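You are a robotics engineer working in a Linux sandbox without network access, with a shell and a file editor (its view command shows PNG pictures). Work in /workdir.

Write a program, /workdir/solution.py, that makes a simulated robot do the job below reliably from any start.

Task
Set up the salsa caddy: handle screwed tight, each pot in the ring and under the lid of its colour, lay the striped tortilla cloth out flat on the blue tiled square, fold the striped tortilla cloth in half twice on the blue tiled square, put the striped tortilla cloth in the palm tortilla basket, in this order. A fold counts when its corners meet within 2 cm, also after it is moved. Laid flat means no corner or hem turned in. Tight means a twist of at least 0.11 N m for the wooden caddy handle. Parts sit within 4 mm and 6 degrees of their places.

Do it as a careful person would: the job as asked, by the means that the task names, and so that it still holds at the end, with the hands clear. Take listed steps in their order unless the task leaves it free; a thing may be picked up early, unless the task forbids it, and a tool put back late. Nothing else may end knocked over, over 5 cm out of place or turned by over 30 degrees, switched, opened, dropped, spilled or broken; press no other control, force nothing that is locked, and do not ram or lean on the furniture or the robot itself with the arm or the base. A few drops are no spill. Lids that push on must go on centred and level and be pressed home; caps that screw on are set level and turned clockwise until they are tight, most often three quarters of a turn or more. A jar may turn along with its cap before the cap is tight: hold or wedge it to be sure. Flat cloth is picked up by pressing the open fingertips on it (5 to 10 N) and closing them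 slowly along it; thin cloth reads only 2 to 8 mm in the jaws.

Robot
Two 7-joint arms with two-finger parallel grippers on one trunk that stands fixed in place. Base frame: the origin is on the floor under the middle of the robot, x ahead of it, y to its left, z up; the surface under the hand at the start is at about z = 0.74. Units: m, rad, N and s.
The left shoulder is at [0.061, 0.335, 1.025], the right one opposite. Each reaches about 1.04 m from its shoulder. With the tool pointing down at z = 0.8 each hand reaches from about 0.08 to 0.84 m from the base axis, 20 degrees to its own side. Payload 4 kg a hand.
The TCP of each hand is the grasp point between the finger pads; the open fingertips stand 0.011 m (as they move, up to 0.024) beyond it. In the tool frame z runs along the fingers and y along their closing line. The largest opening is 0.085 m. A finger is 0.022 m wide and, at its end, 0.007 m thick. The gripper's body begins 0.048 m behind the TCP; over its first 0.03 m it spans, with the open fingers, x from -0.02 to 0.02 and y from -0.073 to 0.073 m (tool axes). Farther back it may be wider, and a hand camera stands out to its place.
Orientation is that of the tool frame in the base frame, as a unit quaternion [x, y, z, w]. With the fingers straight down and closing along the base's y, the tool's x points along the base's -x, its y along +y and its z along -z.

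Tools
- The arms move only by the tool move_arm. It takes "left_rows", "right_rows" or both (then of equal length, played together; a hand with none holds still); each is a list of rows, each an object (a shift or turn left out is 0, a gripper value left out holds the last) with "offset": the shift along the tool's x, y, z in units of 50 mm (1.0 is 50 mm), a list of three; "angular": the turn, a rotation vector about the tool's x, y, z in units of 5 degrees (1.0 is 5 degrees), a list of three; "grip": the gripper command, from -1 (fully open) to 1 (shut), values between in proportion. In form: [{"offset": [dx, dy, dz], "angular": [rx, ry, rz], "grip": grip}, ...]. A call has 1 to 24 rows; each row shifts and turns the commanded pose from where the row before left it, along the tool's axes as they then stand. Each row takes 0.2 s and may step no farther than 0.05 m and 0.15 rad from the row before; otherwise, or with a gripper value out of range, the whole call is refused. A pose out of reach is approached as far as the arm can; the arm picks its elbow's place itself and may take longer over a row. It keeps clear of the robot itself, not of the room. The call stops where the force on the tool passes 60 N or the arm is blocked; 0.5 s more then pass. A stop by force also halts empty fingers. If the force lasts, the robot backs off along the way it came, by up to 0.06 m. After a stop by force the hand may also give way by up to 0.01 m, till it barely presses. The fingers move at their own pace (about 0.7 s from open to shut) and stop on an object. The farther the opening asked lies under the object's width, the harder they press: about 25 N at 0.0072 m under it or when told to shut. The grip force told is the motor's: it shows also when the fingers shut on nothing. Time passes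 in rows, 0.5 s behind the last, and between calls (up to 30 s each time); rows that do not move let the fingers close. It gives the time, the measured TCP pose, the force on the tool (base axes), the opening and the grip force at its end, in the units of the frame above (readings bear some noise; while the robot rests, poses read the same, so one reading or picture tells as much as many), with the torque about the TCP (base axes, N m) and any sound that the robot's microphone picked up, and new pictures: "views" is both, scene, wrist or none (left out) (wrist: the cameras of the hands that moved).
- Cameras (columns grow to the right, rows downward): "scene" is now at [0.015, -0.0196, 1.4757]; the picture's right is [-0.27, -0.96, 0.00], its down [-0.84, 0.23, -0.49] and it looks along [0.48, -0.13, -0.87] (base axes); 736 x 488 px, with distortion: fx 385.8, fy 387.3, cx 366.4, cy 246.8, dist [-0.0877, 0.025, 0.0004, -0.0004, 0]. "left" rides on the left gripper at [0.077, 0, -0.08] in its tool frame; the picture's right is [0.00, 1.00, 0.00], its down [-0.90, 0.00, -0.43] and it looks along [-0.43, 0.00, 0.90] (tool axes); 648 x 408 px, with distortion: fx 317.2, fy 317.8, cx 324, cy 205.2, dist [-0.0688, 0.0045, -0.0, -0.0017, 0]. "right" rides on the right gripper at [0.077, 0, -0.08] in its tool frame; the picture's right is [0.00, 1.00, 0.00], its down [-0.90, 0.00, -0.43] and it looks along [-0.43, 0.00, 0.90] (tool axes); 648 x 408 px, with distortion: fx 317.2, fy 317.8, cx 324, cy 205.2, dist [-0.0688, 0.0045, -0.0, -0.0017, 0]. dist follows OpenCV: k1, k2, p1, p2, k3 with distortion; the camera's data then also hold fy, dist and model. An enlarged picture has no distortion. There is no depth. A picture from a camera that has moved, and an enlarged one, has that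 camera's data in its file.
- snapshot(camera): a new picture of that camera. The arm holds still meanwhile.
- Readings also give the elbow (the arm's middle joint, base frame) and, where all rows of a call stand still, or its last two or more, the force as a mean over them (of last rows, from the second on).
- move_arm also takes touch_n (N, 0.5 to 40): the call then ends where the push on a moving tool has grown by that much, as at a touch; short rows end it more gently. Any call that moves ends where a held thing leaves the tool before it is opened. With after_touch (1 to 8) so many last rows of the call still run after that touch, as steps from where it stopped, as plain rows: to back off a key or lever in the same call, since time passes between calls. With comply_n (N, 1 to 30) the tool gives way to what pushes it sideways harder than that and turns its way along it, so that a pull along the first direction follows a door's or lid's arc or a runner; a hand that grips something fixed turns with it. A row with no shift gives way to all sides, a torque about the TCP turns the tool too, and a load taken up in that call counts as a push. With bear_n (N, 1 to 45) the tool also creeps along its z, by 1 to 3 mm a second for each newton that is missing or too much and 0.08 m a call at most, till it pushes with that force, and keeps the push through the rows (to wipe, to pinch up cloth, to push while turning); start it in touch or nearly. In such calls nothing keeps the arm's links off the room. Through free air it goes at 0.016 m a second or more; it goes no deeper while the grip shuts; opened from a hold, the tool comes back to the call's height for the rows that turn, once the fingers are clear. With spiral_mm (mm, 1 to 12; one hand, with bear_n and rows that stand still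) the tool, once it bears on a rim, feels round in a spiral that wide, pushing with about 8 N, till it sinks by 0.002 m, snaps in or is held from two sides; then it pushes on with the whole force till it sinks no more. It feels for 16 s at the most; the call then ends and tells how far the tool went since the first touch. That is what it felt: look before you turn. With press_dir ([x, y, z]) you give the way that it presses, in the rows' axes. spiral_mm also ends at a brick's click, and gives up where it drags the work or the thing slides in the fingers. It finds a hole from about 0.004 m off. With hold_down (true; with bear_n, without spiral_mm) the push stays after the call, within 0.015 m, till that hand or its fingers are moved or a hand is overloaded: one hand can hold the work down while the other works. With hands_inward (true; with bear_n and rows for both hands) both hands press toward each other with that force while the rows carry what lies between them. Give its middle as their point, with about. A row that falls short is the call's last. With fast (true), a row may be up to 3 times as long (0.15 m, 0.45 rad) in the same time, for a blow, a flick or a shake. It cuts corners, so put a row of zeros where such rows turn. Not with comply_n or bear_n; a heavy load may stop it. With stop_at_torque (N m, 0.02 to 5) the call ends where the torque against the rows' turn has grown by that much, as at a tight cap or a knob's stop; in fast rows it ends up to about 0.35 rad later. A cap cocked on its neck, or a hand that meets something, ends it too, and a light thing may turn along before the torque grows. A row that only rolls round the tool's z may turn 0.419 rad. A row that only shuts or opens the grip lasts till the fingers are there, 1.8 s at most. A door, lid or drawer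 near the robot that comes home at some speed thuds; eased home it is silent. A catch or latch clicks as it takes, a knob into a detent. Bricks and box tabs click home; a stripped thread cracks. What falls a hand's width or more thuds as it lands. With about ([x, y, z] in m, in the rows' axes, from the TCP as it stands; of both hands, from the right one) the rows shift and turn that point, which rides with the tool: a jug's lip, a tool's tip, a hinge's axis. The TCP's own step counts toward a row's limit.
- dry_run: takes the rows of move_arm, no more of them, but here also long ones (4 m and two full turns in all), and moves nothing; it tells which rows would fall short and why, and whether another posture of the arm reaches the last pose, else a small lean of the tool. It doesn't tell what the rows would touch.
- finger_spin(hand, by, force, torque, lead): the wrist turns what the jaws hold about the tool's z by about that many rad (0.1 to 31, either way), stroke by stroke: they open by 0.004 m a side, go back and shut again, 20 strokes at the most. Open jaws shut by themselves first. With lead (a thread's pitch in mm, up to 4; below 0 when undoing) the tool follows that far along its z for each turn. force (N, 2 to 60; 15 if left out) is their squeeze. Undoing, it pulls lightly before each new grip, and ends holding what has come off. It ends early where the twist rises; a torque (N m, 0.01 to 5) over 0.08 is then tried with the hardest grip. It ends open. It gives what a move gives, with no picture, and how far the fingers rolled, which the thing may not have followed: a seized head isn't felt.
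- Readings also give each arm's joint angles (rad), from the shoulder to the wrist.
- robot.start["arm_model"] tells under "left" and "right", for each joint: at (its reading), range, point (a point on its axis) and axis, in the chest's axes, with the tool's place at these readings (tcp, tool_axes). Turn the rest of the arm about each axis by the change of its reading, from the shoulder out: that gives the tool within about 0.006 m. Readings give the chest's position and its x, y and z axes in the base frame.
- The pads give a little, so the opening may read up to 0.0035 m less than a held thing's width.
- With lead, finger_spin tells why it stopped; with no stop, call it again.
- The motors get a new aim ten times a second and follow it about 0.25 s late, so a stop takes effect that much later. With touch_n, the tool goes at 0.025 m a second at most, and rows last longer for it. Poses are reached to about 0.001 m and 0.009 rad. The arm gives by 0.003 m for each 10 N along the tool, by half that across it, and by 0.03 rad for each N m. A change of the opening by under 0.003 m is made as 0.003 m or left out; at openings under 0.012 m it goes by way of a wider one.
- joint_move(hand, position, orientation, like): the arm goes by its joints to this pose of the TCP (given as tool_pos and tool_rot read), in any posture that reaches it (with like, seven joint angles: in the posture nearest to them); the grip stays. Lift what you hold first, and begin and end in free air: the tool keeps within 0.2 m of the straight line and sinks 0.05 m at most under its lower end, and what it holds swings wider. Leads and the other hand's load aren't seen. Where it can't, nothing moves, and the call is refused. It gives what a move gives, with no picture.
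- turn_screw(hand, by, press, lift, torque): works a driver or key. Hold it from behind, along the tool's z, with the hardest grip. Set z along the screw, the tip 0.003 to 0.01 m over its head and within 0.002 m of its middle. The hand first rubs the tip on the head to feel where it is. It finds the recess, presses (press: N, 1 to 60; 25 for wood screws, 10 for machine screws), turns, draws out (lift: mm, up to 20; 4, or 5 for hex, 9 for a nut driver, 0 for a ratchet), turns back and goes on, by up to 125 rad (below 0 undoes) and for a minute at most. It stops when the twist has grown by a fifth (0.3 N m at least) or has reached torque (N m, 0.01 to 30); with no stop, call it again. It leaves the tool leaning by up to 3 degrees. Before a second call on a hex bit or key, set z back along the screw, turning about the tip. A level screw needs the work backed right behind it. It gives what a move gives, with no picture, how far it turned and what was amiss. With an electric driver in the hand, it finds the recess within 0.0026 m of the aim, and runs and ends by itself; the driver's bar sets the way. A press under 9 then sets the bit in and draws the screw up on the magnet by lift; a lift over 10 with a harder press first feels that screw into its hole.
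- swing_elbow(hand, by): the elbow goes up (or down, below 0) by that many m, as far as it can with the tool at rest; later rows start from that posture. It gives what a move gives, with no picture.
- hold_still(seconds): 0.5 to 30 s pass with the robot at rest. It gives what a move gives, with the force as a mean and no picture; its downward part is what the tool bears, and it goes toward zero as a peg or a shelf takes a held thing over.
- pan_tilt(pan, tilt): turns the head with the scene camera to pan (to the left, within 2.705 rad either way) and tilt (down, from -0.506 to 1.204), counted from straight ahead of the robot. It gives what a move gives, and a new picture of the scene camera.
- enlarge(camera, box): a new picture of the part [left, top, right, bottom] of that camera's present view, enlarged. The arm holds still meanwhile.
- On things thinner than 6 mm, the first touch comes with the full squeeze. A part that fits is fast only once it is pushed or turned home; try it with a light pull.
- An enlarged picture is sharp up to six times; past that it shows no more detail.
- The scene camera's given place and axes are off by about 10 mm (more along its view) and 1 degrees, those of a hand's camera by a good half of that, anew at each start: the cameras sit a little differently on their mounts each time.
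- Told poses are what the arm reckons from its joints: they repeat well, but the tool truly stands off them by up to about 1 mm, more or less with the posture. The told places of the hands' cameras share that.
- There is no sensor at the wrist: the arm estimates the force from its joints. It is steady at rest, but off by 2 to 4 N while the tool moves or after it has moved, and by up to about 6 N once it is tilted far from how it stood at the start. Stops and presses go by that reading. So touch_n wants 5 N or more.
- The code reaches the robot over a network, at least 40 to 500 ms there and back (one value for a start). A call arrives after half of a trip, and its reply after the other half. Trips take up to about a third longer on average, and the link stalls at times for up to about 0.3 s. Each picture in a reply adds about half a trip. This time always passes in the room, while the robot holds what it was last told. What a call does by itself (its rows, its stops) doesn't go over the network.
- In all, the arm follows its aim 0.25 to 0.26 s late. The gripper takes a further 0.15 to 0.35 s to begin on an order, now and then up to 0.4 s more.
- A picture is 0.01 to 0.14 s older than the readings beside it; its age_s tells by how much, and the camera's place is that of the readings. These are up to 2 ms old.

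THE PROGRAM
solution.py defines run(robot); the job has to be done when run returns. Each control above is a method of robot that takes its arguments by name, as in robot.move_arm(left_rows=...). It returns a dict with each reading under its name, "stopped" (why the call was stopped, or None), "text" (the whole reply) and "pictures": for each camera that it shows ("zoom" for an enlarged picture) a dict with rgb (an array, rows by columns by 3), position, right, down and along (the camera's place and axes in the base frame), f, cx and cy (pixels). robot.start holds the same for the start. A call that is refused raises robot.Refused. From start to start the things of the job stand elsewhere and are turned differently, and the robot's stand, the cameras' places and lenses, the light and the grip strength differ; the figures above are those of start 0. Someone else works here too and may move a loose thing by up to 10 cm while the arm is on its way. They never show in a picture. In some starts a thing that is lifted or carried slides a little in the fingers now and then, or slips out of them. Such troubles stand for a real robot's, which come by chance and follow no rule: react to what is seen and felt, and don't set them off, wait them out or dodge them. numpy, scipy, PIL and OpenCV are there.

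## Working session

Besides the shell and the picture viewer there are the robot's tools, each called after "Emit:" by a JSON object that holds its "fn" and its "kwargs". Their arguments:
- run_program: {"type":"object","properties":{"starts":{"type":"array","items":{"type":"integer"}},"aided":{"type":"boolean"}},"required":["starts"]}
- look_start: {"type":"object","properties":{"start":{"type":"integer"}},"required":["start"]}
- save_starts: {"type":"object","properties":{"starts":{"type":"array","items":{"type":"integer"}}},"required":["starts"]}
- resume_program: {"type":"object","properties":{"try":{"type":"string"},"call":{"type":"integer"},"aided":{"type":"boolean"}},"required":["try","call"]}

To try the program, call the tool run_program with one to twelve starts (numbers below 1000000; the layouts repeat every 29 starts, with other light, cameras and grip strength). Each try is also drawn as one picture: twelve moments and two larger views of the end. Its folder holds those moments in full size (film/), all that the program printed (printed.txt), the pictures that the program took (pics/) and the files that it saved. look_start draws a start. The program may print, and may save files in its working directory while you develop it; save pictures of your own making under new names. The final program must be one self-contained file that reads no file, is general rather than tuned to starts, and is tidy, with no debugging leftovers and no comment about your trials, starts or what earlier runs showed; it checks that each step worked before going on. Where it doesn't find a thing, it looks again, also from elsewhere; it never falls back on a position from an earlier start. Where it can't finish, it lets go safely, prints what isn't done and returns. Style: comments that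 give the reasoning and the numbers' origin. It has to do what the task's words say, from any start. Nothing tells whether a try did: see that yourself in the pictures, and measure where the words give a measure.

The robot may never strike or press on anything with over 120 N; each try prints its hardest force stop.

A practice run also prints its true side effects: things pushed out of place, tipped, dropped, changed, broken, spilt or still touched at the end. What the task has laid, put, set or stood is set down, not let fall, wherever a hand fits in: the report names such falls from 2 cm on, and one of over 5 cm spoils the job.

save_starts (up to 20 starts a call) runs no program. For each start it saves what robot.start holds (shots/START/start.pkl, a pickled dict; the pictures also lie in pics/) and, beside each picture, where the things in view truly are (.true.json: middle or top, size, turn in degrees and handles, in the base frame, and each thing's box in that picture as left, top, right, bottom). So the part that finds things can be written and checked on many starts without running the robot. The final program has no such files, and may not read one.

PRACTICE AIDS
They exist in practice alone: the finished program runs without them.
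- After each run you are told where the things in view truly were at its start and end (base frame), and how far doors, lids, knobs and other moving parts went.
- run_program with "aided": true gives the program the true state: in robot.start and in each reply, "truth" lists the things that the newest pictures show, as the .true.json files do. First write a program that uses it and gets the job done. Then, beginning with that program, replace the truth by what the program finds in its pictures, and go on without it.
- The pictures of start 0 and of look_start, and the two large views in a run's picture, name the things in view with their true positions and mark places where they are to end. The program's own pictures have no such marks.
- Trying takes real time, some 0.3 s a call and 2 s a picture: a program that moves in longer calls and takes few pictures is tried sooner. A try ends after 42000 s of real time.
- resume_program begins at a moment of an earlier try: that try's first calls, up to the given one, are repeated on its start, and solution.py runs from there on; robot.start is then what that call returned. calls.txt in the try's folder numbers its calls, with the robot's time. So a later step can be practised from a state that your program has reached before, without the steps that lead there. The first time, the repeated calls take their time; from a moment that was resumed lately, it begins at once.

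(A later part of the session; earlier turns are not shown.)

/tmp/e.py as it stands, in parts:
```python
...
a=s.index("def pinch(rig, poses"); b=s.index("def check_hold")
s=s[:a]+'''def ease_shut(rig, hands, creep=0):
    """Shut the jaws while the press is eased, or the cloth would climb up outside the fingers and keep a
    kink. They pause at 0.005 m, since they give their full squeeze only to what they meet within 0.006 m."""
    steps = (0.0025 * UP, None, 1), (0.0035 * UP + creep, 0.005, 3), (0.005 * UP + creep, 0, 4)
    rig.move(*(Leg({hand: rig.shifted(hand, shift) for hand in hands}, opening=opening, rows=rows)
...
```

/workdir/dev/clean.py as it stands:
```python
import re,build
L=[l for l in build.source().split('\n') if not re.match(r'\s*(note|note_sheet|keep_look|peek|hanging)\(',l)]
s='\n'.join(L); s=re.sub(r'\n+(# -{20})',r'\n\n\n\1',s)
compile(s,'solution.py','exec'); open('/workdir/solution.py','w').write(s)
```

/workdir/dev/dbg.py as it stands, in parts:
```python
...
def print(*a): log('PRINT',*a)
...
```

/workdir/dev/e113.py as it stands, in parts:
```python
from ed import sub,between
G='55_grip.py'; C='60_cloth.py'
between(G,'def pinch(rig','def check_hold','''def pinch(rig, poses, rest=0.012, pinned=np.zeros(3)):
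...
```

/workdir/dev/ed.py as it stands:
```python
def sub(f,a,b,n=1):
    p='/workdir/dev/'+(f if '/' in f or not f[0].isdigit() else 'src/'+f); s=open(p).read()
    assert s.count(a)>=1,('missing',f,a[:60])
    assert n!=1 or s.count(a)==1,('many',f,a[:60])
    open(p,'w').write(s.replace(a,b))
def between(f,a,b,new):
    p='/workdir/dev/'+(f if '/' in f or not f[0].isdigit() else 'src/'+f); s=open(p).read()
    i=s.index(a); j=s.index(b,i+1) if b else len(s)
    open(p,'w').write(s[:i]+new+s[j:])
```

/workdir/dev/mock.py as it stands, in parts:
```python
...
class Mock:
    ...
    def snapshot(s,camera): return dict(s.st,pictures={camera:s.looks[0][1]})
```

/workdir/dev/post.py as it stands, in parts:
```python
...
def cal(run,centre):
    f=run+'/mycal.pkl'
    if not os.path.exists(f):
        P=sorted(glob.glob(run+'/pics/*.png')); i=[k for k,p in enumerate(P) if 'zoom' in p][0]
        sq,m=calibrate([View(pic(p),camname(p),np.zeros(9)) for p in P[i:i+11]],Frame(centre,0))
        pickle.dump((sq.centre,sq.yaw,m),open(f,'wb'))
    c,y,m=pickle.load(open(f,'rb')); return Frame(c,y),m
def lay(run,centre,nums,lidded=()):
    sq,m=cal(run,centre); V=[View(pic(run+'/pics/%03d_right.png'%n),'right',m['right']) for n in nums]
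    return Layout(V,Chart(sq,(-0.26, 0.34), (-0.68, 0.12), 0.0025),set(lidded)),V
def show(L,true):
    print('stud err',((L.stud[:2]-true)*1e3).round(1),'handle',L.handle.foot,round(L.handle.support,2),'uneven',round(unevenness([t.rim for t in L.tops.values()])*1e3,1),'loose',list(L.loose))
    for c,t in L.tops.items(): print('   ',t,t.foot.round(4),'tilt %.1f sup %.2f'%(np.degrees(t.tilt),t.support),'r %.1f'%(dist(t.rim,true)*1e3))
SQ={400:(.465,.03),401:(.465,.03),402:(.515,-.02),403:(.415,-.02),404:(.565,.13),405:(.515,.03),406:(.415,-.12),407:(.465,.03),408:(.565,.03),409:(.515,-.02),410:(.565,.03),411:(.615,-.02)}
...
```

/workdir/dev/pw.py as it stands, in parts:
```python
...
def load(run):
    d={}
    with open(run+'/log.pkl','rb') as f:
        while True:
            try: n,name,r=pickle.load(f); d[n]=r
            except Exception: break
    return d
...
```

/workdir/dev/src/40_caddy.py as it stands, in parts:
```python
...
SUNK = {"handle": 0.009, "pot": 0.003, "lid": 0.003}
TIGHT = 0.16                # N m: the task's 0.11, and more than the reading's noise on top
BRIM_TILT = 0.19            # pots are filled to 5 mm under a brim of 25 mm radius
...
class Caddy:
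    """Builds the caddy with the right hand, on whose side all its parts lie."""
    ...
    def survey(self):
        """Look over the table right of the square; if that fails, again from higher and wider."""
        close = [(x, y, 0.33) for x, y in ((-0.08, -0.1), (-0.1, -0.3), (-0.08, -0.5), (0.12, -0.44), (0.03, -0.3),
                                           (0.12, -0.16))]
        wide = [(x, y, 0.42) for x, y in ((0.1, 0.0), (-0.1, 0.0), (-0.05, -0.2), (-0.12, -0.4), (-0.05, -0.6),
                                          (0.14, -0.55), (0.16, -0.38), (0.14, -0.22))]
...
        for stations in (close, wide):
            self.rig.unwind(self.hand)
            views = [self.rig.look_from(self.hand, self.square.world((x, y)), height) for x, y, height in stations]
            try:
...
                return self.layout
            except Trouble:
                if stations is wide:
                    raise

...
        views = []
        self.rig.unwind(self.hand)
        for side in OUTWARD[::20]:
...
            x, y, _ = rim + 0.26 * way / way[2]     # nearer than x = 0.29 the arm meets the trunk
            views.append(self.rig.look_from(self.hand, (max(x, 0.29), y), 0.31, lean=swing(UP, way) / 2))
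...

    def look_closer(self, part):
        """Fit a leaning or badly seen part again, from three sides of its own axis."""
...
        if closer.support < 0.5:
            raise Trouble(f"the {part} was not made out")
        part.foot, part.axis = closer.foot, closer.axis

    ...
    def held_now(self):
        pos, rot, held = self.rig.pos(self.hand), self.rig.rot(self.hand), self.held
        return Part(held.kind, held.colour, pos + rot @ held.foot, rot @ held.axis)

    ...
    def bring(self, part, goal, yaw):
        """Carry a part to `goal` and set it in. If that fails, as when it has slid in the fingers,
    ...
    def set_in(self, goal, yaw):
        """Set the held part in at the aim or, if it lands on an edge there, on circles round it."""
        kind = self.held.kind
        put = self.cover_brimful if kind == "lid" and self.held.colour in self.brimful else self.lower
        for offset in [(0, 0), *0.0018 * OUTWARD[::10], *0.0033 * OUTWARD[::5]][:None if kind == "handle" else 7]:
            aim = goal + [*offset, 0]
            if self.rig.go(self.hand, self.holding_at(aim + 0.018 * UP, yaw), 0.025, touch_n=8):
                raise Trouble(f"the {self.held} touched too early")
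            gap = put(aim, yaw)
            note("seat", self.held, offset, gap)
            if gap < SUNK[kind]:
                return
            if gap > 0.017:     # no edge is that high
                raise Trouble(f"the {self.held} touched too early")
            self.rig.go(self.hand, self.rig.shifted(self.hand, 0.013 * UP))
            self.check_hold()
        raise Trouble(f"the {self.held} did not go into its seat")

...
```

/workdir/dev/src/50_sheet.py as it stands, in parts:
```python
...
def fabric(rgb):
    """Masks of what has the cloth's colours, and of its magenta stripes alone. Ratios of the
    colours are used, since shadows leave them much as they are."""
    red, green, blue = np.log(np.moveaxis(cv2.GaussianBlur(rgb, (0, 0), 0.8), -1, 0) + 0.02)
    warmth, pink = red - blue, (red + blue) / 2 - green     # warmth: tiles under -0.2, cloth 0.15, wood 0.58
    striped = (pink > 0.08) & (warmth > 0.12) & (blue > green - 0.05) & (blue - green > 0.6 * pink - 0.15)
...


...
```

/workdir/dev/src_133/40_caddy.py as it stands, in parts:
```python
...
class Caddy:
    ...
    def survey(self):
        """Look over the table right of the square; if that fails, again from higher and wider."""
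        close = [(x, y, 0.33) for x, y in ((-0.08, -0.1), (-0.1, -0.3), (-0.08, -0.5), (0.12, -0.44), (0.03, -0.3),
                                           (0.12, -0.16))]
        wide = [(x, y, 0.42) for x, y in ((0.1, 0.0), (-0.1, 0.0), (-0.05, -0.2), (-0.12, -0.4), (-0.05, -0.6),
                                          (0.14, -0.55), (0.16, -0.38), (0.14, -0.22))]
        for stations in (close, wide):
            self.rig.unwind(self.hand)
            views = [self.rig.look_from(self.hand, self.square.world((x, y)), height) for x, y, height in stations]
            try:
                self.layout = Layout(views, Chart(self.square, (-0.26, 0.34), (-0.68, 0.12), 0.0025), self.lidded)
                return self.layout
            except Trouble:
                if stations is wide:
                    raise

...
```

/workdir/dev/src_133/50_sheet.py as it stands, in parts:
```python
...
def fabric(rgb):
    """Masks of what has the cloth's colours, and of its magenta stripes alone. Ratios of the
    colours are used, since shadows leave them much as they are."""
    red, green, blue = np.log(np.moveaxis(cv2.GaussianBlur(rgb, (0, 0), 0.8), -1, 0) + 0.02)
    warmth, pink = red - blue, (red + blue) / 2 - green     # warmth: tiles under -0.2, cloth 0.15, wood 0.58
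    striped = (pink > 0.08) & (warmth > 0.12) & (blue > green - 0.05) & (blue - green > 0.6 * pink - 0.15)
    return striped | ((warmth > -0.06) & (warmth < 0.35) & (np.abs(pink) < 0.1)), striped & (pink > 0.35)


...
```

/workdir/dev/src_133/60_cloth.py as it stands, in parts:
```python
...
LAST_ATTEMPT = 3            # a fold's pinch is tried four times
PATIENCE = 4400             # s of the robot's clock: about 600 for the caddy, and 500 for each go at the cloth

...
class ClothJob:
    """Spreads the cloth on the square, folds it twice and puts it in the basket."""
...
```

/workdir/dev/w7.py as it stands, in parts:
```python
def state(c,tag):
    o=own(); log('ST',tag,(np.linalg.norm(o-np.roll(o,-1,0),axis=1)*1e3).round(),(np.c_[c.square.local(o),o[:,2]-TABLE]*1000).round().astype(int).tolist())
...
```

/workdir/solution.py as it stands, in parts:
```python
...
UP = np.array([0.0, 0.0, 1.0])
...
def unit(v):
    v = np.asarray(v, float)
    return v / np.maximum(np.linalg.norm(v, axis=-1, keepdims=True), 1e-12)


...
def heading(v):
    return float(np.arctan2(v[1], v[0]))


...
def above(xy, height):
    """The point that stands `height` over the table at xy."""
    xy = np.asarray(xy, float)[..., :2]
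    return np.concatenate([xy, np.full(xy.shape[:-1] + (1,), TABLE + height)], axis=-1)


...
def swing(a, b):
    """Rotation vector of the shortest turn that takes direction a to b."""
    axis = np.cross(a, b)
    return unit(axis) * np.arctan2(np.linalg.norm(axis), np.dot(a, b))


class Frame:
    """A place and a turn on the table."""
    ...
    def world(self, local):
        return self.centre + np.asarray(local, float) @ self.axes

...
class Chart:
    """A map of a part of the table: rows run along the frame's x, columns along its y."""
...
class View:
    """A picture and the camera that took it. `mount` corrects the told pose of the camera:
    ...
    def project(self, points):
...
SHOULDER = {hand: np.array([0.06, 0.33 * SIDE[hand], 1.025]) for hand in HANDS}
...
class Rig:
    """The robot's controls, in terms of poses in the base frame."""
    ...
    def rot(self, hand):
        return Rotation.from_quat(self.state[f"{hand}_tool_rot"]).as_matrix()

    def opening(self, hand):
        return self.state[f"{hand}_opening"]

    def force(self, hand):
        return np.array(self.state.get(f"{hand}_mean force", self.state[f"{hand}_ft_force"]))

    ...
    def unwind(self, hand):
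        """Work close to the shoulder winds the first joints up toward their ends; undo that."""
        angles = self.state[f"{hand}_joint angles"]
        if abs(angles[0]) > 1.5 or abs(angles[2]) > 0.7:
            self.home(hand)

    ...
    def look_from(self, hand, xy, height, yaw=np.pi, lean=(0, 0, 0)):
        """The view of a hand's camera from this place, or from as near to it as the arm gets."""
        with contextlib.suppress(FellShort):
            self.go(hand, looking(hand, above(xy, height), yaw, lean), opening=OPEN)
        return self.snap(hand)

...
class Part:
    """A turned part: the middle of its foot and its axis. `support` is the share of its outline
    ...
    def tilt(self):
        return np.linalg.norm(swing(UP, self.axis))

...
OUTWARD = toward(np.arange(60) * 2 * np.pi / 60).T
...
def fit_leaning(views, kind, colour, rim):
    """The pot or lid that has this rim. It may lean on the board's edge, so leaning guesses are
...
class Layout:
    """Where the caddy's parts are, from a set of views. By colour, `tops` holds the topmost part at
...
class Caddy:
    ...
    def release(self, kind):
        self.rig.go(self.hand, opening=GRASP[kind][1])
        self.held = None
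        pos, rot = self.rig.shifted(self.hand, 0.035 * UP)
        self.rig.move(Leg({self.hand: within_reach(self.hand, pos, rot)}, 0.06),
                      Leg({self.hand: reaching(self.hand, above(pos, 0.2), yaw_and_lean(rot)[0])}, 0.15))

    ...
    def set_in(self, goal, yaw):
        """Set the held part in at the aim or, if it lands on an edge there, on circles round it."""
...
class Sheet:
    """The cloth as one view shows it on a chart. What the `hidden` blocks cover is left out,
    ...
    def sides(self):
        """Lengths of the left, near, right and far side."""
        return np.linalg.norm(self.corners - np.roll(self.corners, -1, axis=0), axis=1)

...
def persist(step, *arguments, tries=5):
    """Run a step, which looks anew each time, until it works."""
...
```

```bash
cd /workdir/dev; cat > e1.py <<'E'
from ed import *
sub('50_sheet.py','''    return striped | ((warmth > -0.06) & (warmth < 0.35)''','''    # Overexposed cloth loses its warmth, down to -0.15, but is brighter than any tile (red: 0.1 at most).
    coldest = np.where(red > 0.16, -0.22, -0.06)
    return striped | ((warmth > coldest) & (warmth < 0.35)''')
sub('40_caddy.py','''        for stations in (close, wide):
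''','''        chart = Chart(self.square, (-0.26, 0.34), (-0.68, 0.12), 0.0025)
        for stations in (close, wide):
''')
sub('40_caddy.py','''                self.layout = Layout(views, Chart(self.square, (-0.26, 0.34), (-0.68, 0.12), 0.0025), self.lidded)
''','''                self.layout = Layout(views, chart, self.lidded)
                # A part on the base may show in one view only, which can't tell its tilt.
                doubtful = [top for top in self.layout.tops.values() if top in self.layout.loose.values()]
                if doubtful:
                    self.layout = Layout(views + self.views_round(doubtful[0].rim, UP), chart, self.lidded)
''')
between('40_caddy.py','    def look_closer','        if closer.support < 0.5','''    def views_round(self, rim, axis):
        """Views of a rim from three sides of an axis."""
        views = []
        self.rig.unwind(self.hand)
        for side in OUTWARD[::20]:
            way = unit(axis * [0.6, 0.6, 1] + [*0.25 * side, 0])
            x, y, _ = rim + 0.26 * way / way[2]     # nearer than x = 0.29 the arm meets the trunk
            views.append(self.rig.look_from(self.hand, (max(x, 0.29), y), 0.31, lean=swing(UP, way) / 2))
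        return views

    def look_closer(self, part):
        """Fit a leaning or badly seen part again, from three sides of its own axis."""
        closer = fit_leaning(self.views_round(part.rim, part.axis), part.kind, part.colour, part.rim)
''')
E
sed -n 47,62p src/40_caddy.py; python3 e1.py && python3 clean.py && cat > tail_test.py <<'E'


_run = run


def run(robot):
    if "truth" not in robot.start:
        return _run(robot)
    rig = Rig(robot)
    caddy = Caddy(rig, persist(find_workplace, rig))
    low = caddy.lower

    def lower(foot, yaw):
        gap = low(foot, yaw)
        f = rig.force("right")
        t = robot.snapshot(camera="right").get("truth")
        t = t.values() if isinstance(t, dict) else t
        print("aim", np.round((foot - caddy.layout.stud) * 1e3, 1), "gap %.1f" % (gap * 1e3), np.round(f, 1), np.round(rig.state["right_moment"], 2),
              "foot", np.round((caddy.held_now().foot - caddy.layout.stud) * 1e3, 1), "open %.4f" % rig.opening("right"),
              [x.get("centre") for x in t if "handle" in str(x.get("name")) or "base" in str(x.get("name"))])
        return gap
    caddy.lower = lower
    stud = caddy.survey().stud
    print(stud.round(4), caddy.layout.handle.foot.round(4))
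    with contextlib.suppress(Trouble):
        caddy.bring(caddy.layout.handle, stud, np.pi + heading(stud - SHOULDER["right"]))
E
cat tail_test.py >> ../solution.py; cat > p2.py <<'E'
from post import *
np.set_printoptions(precision=4)
R='/workdir/runs/133_start402'
for nums in ((228,230,232,234,236,238,240,242,244),(273,275,277,279,281,283,286,288,290)):
    L,V=lay(R,(.515,-.02),nums,('white','green')); show(L,(.652,-.408))
E
timeout 60 python3 p2.py
```

```text
    def look_closer(self, part):
        """Fit a leaning or badly seen part again, from three sides of its own axis."""
        rim, views = part.rim, []
        self.rig.unwind(self.hand)
        for side in OUTWARD[::20]:
            way = unit(part.axis * [0.6, 0.6, 1] + [*0.25 * side, 0])
            x, y, _ = rim + 0.26 * way / way[2]     # nearer than x = 0.29 the arm meets the trunk
            views.append(self.rig.look_from(self.hand, (max(x, 0.29), y), 0.31, lean=swing(UP, way) / 2))
        closer = fit_leaning(views, part.kind, part.colour, rim)
        note("closer", part, closer)
        if closer.support < 0.5:
            raise Trouble(f"the {part} was not made out")
        part.foot, part.axis = closer.foot, closer.axis

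    def confirm(self, part):
        """Make sure by a new picture that nobody has moved the part since it was found."""
stud err [0.2 0.7] handle [ 0.6523 -0.4061  0.7581] 0.89 uneven 1.5 loose [('lid', 'red'), ('pot', 'red')]
    red ring [ 0.5888 -0.3985  0.758 ] tilt 0.0 sup 0.91 r 63.9
    green lid [ 0.6769 -0.4664  0.7952] tilt 1.5 sup 0.82 r 63.3
    white lid [ 0.6907 -0.3573  0.7955] tilt 1.4 sup 0.89 r 63.9
stud err [-0.4  0.2] handle [ 0.6523 -0.4059  0.7578] 0.89 uneven 1.5 loose [('lid', 'red'), ('pot', 'red')]
    red ring [ 0.5889 -0.3984  0.758 ] tilt 0.0 sup 0.91 r 63.9
    green lid [ 0.6754 -0.4677  0.7948] tilt 1.1 sup 0.80 r 64.0
    white lid [ 0.6906 -0.3574  0.7957] tilt 1.1 sup 0.85 r 63.8
```

Emit:
{"fn": "run_program", "kwargs": {"starts": [401], "aided": true}}

```text
start 401: the program ran to its end; ended at 114 s after 53 calls; force stops 0; side effects: none; picture: runs/134_start401/film.png
truly, at the start (base frame, m): stone caddy base middle [0.603, -0.378, 0.756], turned -107.0 degrees; red salsa pot middle [0.461, -0.173, 0.765], turned 123.0 degrees; red pot lid middle [0.323, -0.286, 0.763], turned -90.0 degrees; green salsa pot middle [0.274, -0.446, 0.767], turned -102.0 degrees; green pot lid middle [0.322, -0.364, 0.763], turned -90.0 degrees; white cream pot middle [0.402, -0.365, 0.769], turned -90.0 degrees; white pot lid middle [0.323, -0.208, 0.763], turned -90.0 degrees; wooden caddy handle middle [0.392, -0.443, 0.81], turned -90.0 degrees; striped tortilla cloth middle [0.652, 0.429, 0.758], its own corners [[0.774, 0.419, 0.741], [0.714, 0.461, 0.747], [0.612, 0.415, 0.741], [0.701, 0.394, 0.767]], 20% lying open; blue tiled square top [0.465, 0.03, 0.74], turned 90.0 degrees; tortilla basket top [0.385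, 0.345, 0.745], turned -89.0 degrees; palm tortilla basket middle [0.385, 0.345, 0.76], turned -89.0 degrees; purple prep board middle [0.362, -0.322, 0.744], turned -90.0 degrees; caddy leaflet middle [0.848, 0.004, 0.873], turned -97.0 degrees
truly, at the end (base frame, m): stone caddy base middle [0.603, -0.378, 0.756], turned -107.0 degrees; red salsa pot middle [0.461, -0.173, 0.765], turned 123.0 degrees; red pot lid middle [0.323, -0.286, 0.763], turned -90.0 degrees; green salsa pot middle [0.274, -0.446, 0.767], turned -101.0 degrees; green pot lid middle [0.322, -0.364, 0.763], turned -90.0 degrees; white cream pot middle [0.402, -0.365, 0.769], turned -90.0 degrees; white pot lid middle [0.323, -0.208, 0.763], turned -90.0 degrees; wooden caddy handle middle [0.603, -0.378, 0.825], turned -77.0 degrees; striped tortilla cloth middle [0.652, 0.429, 0.758], its own corners [[0.774, 0.419, 0.741], [0.714, 0.461, 0.747], [0.612, 0.415, 0.741], [0.701, 0.394, 0.767]], 20% lying open; blue tiled square top [0.465, 0.03, 0.74], turned 90.0 degrees; tortilla basket top [0.385, 0.345, 0.745], turned -89.0 degrees; palm tortilla basket middle [0.385, 0.345, 0.76], turned -89.0 degrees; purple prep board middle [0.362, -0.322, 0.744], turned -90.0 degrees
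[ 0.603  -0.3759  0.758 ] [ 0.3923 -0.4409  0.7482]
aim [0. 0. 0.] gap 4.8 [ 2.5 -5.1 -0.4] [0.53 0.37 0.08] foot [ 0.3 -1.4  4.8] open 0.0281 [[0.603, -0.378, 0.756], [0.603, -0.378, 0.825]]
```

```bash
cd /workdir/dev; python3 clean.py >/dev/null; cat > tail_test.py <<'E'


_run = run


def run(robot):
    if "truth" not in robot.start:
        return _run(robot)
    rig = Rig(robot)
    caddy = Caddy(rig, Frame((0.4654, 0.0312)))
    stud = np.array([0.6029, -0.3753, 0.758])
    axis = unit(rig.rot("right").T @ UP * [1, 0, 1])
    caddy.held = Part("handle", "brown", -0.104 * axis, axis)
    print("hover", caddy.held_now().foot.round(4), axis.round(4))
    low = caddy.lower

    def lower(foot, yaw):
        before = np.round((caddy.held_now().foot - stud) * 1e3, 1)
        f0, m0 = np.array(rig.force("right")), np.array(rig.state["right_moment"])
        gap = low(foot, yaw)
        f = rig.force("right")
        t = robot.snapshot(camera="right").get("truth")
        t = t.values() if isinstance(t, dict) else t
        print("aim", np.round((foot - stud)[:2] * 1e3, 1), "gap %.1f" % (gap * 1e3), np.round(f - f0, 1), np.round(rig.state["right_moment"] - m0, 2),
              before, np.round((caddy.held_now().foot - stud) * 1e3, 1), "open %.4f" % rig.opening("right"),
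              [(x.get("centre"), x.get("size")) for x in t if "handle" in str(x.get("name"))])
        return gap
    caddy.lower = lower
    with contextlib.suppress(Trouble):
        caddy.set_in(stud, np.pi + heading(stud - SHOULDER["right"]))
    caddy.release("handle")
E
cat tail_test.py >> ../solution.py
```

```text
(no output)
```

Emit:
{"fn": "resume_program", "kwargs": {"try": "133_start401", "call": 48, "aided": true}}

```text
start 401: the program ran to its end; ended at 201 s after 78 calls; force stops 0; side effects: none; picture: runs/135_start401/film.png
truly, at the start (base frame, m): stone caddy base middle [0.603, -0.378, 0.756], turned -107.0 degrees; red salsa pot middle [0.461, -0.173, 0.765], turned 123.0 degrees; red pot lid middle [0.323, -0.286, 0.763], turned -90.0 degrees; green salsa pot middle [0.274, -0.446, 0.767], turned -102.0 degrees; green pot lid middle [0.322, -0.364, 0.763], turned -90.0 degrees; white cream pot middle [0.402, -0.365, 0.769], turned -90.0 degrees; white pot lid middle [0.323, -0.208, 0.763], turned -90.0 degrees; wooden caddy handle middle [0.392, -0.443, 0.81], turned -90.0 degrees; striped tortilla cloth middle [0.652, 0.429, 0.758], its own corners [[0.774, 0.419, 0.741], [0.714, 0.461, 0.747], [0.612, 0.415, 0.741], [0.701, 0.394, 0.767]], 20% lying open; blue tiled square top [0.465, 0.03, 0.74], turned 90.0 degrees; tortilla basket top [0.385, 0.345, 0.745], turned -89.0 degrees; palm tortilla basket middle [0.385, 0.345, 0.76], turned -89.0 degrees; purple prep board middle [0.362, -0.322, 0.744], turned -90.0 degrees; caddy leaflet middle [0.848, 0.004, 0.873], turned -97.0 degrees
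truly, at the end (base frame, m): stone caddy base middle [0.603, -0.378, 0.756], turned -107.0 degrees; red salsa pot middle [0.461, -0.173, 0.765], turned 123.0 degrees; red pot lid middle [0.323, -0.286, 0.763], turned -90.0 degrees; green salsa pot middle [0.274, -0.446, 0.767], turned -101.0 degrees; green pot lid middle [0.322, -0.364, 0.763], turned -90.0 degrees; white cream pot middle [0.402, -0.365, 0.769], turned -90.0 degrees; white pot lid middle [0.323, -0.208, 0.763], turned -90.0 degrees; wooden caddy handle middle [0.491, -0.366, 0.767], turned -98.0 degrees; striped tortilla cloth middle [0.652, 0.429, 0.758], its own corners [[0.774, 0.419, 0.741], [0.714, 0.461, 0.747], [0.612, 0.415, 0.741], [0.701, 0.394, 0.767]], 20% lying open; blue tiled square top [0.465, 0.03, 0.74], turned 90.0 degrees; tortilla basket top [0.385, 0.345, 0.745], turned -89.0 degrees; palm tortilla basket middle [0.385, 0.345, 0.76], turned -89.0 degrees; purple prep board middle [0.362, -0.322, 0.744], turned -90.0 degrees
.124])]
aim [-0.9  1.6] gap 13.4 [ 0.9  0.6 -1.3] [-0.14  0.09 -0.04] [-1.1  2.2 17.5] [-0.8  1.7 13.4] open 0.0281 [([0.602, -0.374, 0.834], [0.028, 0.028, 0.124])]
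aim [-1.8  0. ] gap 13.3 [0.3 0.3 0.2] [-0.04  0.05 -0.02] [-1.7  0.3 18.5] [-1.3 -0.  13.3] open 0.0281 [([0.601, -0.376, 0.834], [0.028, 0.028, 0.124])]
aim [-0.9 -1.6] gap 13.3 [-1.1  0.1  0. ] [-0.18 -0.08 -0.04] [-1.1 -1.6 17.9] [-1.1 -1.9 13.3] open 0.0281 [([0.601, -0.377, 0.834], [0.028, 0.028, 0.124])]
aim [ 0.9 -1.6] gap 13.4 [-1.  -0.3  0.4] [0.   0.   0.02] [ 1.8 -2.1 18.3] [ 1.4 -1.7 13.4] open 0.0281 [([0.604, -0.377, 0.834], [0.028, 0.028, 0.124])]
aim [3.3 0. ] gap 13.0 [ 0.7 -0.7  0.7] [0.07 0.01 0.08] [ 3.1 -0.4 17.3] [ 2.6  0.7 13. ] open 0.0281 [([0.605, -0.375, 0.834], [0.028, 0.028, 0.124])]
aim [2.9 1.6] gap 13.1 [ 0.8 -0.9  1. ] [0.18 0.38 0.07] [ 3.6  2.  18.2] [ 3.5  1.9 13.1] open 0.0281 [([0.605, -0.373, 0.834], [0.028, 0.028, 0.124])]
aim [1.7 2.9] gap 13.3 [-0.1 -0.7  0. ] [0.18 0.02 0.03] [ 0.9  3.  17.9] [ 1.9  3.1 13.3] open 0.0281 [([0.603, -0.372, 0.835], [0.028, 0.028, 0.124])]
aim [0.  3.3] gap 13.5 [-0.7 -0.4 -0.2] [ 0.02 -0.08 -0.03] [ 0.5  3.2 18.2] [ 0.4  3.  13.5] open 0.0281 [([0.602, -0.372, 0.835], [0.028, 0.028, 0.124])]
aim [-1.7  2.9] gap 13.6 [0.4 0.1 1.1] [-0.05  0.15 -0.04] [-1.6  3.5 18.5] [-0.7  3.5 13.6] open 0.0281 [([0.6, -0.372, 0.835], [0.028, 0.028, 0.124])]
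aim [-2.9  1.6] gap 13.6 [ 0.1 -1.5  0.9] [ 0.14  0.05 -0.03] [-3.1  1.3 17.2] [-2.5  1.  13.6] open 0.0281 [([0.598, -0.374, 0.835], [0.028, 0.028, 0.124])]
aim [-3.3  0. ] gap 13.7 [0.4 1.4 0.8] [-0.29  0.16  0.04] [-3.2 -0.  18. ] [-2.4 -0.5 13.7] open 0.0281 [([0.599, -0.376, 0.835], [0.028, 0.028, 0.124])]
aim [-2.9 -1.6] gap 13.6 [ 0.3  0.4 -0.6] [-0.1   0.11  0.04] [-3.6 -1.7 18.4] [-1.9 -1.7 13.6] open 0.0281 [([0.599, -0.377, 0.835], [0.028, 0.028, 0.124])]
aim [-1.7 -2.9] gap 13.5 [-0.3 -1.3 -0.3] [ 0.25 -0.04  0.03] [-1.6 -1.8 17.3] [-1.2 -2.1 13.5] open 0.0281 [([0.599, -0.378, 0.835], [0.028, 0.028, 0.124])]
aim [ 0.  -3.3] gap 13.5 [ 0.6 -1.5 -0.2] [0.17 0.07 0.01] [-1.  -4.3 17.7] [-0.3 -4.  13.5] open 0.0281 [([0.6, -0.379, 0.835], [0.028, 0.028, 0.124])]
aim [ 1.7 -2.9] gap 13.5 [-0.7  0.4  0.6] [-0.26 -0.03 -0.07] [ 1.  -2.8 17.7] [ 1.5 -2.3 13.5] open 0.0281 [([0.601, -0.378, 0.835], [0.028, 0.028, 0.124])]
aim [ 2.9 -1.6] gap 13.3 [-0.1  0.5  1.1] [-0.1   0.01 -0.16] [ 3.2 -1.2 18.1] [ 3.2 -1.2 13.3] open 0.0281 [([0.602, -0.376, 0.835], [0.028, 0.028, 0.124])]
```

```bash
cd /workdir/dev; cat > e2.py <<'E'
from ed import *
sub('40_caddy.py','''TIGHT = 0.16 ''','''# Aims round a seat, across and along the jaws' closing line, on a grid of triangles with 1.7 mm sides.
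# A touch far across swings the handle between the pads, so those come last, and from either side in turn.
AIMS = np.array([(0, 0), (0, 2), (0, -2), (1, 1), (-1, -1), (1, -1), (-1, 1), (0, 4), (0, -4),
                 (1, 3), (-1, -3), (1, -3), (-1, 3), (2, 0), (-2, 0)]) * [np.sqrt(3), 1] * 0.0017 / 2
TIGHT = 0.16 ''')
sub('40_caddy.py','''if it lands on an edge there, on circles round it."""''','''if it lands on an edge there, at places round it."""''')
sub('40_caddy.py','''for offset in [(0, 0), *0.0018 * OUTWARD[::10], *0.0033 * OUTWARD[::5]][:None if kind == "handle" else 7]:''','''for offset in Frame((0, 0), yaw).world(AIMS if kind == "handle" else AIMS[:7]):''')
sub('60_cloth.py','PATIENCE = 4400 ','PATIENCE = 7600 ')
E
python3 e2.py && python3 clean.py && cp ../solution.py solution_final.py && cat > tail_test.py <<'E'


_run = run


def run(robot):
    if "truth" in robot.start:
        ClothJob.do = lambda self: None
    _run(robot)
E
cat tail_test.py >> ../solution.py; cat > reg.py <<'E'
from post import *
import inspect,importlib.util
sp=importlib.util.spec_from_file_location('old','/workdir/dev/solution_clean_4400.py'); old=importlib.util.module_from_spec(sp); sp.loader.exec_module(old)
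def cmp(name,v,sq,beside=()):
    ch=Chart(sq, (-0.21, 0.25), (-0.25, 0.3), 0.0015)
    try: a=Sheet(v,ch,beside,masks=old.fabric); b=Sheet(v,ch,beside)
    except Trouble: return 0
    if (a.mask!=b.mask).sum()>25:
        print(name,(a.mask!=b.mask).sum(),(a.sides*1e3).round(),'->',(b.sides*1e3).round(),'open %.2f'%b.open,(b.blunt*1e3).round(),[int(f(a)) for f in (is_halved,is_quartered)],[int(f(b)) for f in (is_halved,is_quartered)],flush=True)
    return 1
n=0
for s in SQ:
    R='/workdir/runs/133_start%d'%s; sq,m=cal(R,SQ[s])
    for f in sorted(glob.glob(R+'/pics/*_zoom.png'),key=lambda p:int(os.path.basename(p).split('_')[0]))[2:]:
        p=pic(f); v=View(p,'scene',m['scene']); c=v.project(np.array([above(sq.centre,0)]))[0]
        if np.abs(c/np.array(p['rgb'].shape[1::-1])-.5).max()<.15: n+=cmp('%d:%s'%(s,os.path.basename(f)[:-9]),v,sq)
for run in sorted(glob.glob('/workdir/runs/*'))[::-1]:
    for f in sorted(glob.glob(run+'/look*.pkl'))[1::6]:
        try: tag,p,t=pickle.load(open(f,'rb')); c,y,m,T=pickle.load(open(run+'/cal.pkl','rb'))
        except Exception: continue
        if not tag.startswith('*'): n+=cmp(f[14:],View(p,'scene',m['scene']),Frame(c,y))
print('compared',n)
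E
(timeout 500 python3 reg.py > reg.txt 2>&1 &); grep -n "class Frame" -A16 ../solution.py; diff solution_clean_4400.py solution_final.py
```

```text
77:class Frame:
78-    """A place and a turn on the table."""
79-
80-    def __init__(self, centre, yaw=0.0):
81-        self.centre, self.yaw = np.array(centre[:2], float), float(yaw)
82-        self.axes = np.array([toward(yaw), toward(yaw + np.pi / 2)])
83-
84-    def world(self, local):
85-        return self.centre + np.asarray(local, float) @ self.axes
86-
87-    def local(self, point):
88-        return (np.asarray(point, float)[..., :2] - self.centre) @ self.axes.T
89-
90-
91-class Chart:
92-    """A map of a part of the table: rows run along the frame's x, columns along its y."""
93-
752a753,756
> # Aims round a seat, across and along the jaws' closing line, on a grid of triangles with 1.7 mm sides.
> # A touch far across swings the handle between the pads, so those come last, and from either side in turn.
> AIMS = np.array([(0, 0), (0, 2), (0, -2), (1, 1), (-1, -1), (1, -1), (-1, 1), (0, 4), (0, -4),
>                  (1, 3), (-1, -3), (1, -3), (-1, 3), (2, 0), (-2, 0)]) * [np.sqrt(3), 1] * 0.0017 / 2
780a785
>         chart = Chart(self.square, (-0.26, 0.34), (-0.68, 0.12), 0.0025)
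785c790,794
<                 self.layout = Layout(views, Chart(self.square, (-0.26, 0.34), (-0.68, 0.12), 0.0025), self.lidded)
---
>                 self.layout = Layout(views, chart, self.lidded)
>                 # A part on the base may show in one view only, which can't tell its tilt.
>                 doubtful = [top for top in self.layout.tops.values() if top in self.layout.loose.values()]
>                 if doubtful:
>                     self.layout = Layout(views + self.views_round(doubtful[0].rim, UP), chart, self.lidded)
791,793c800,802
<     def look_closer(self, part):
<         """Fit a leaning or badly seen part again, from three sides of its own axis."""
<         rim, views = part.rim, []
---
>     def views_round(self, rim, axis):
>         """Views of a rim from three sides of an axis."""
>         views = []
796c805
<             way = unit(part.axis * [0.6, 0.6, 1] + [*0.25 * side, 0])
---
>             way = unit(axis * [0.6, 0.6, 1] + [*0.25 * side, 0])
799c808,812
<         closer = fit_leaning(views, part.kind, part.colour, rim)
---
>         return views
> 
>     def look_closer(self, part):
>         """Fit a leaning or badly seen part again, from three sides of its own axis."""
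>         closer = fit_leaning(self.views_round(part.rim, part.axis), part.kind, part.colour, part.rim)
954c967
<         """Set the held part in at the aim or, if it lands on an edge there, on circles round it."""
---
>         """Set the held part in at the aim or, if it lands on an edge there, at places round it."""
957c970
<         for offset in [(0, 0), *0.0018 * OUTWARD[::10], *0.0033 * OUTWARD[::5]][:None if kind == "handle" else 7]:
---
>         for offset in Frame((0, 0), yaw).world(AIMS if kind == "handle" else AIMS[:7]):
1067c1080,1082
<     return striped | ((warmth > -0.06) & (warmth < 0.35) & (np.abs(pink) < 0.1)), striped & (pink > 0.35)
---
>     # Overexposed cloth loses its warmth, down to -0.15, but is brighter than any tile (red: 0.1 at most).
>     coldest = np.where(red > 0.16, -0.22, -0.06)
>     return striped | ((warmth > coldest) & (warmth < 0.35) & (np.abs(pink) < 0.1)), striped & (pink > 0.35)
1534c1549
< PATIENCE = 4400             # s of the robot's clock: about 600 for the caddy, and 500 for each go at the cloth
---
> PATIENCE = 7600             # s of the robot's clock: about 600 for the caddy, and 500 for each go at the cloth
```

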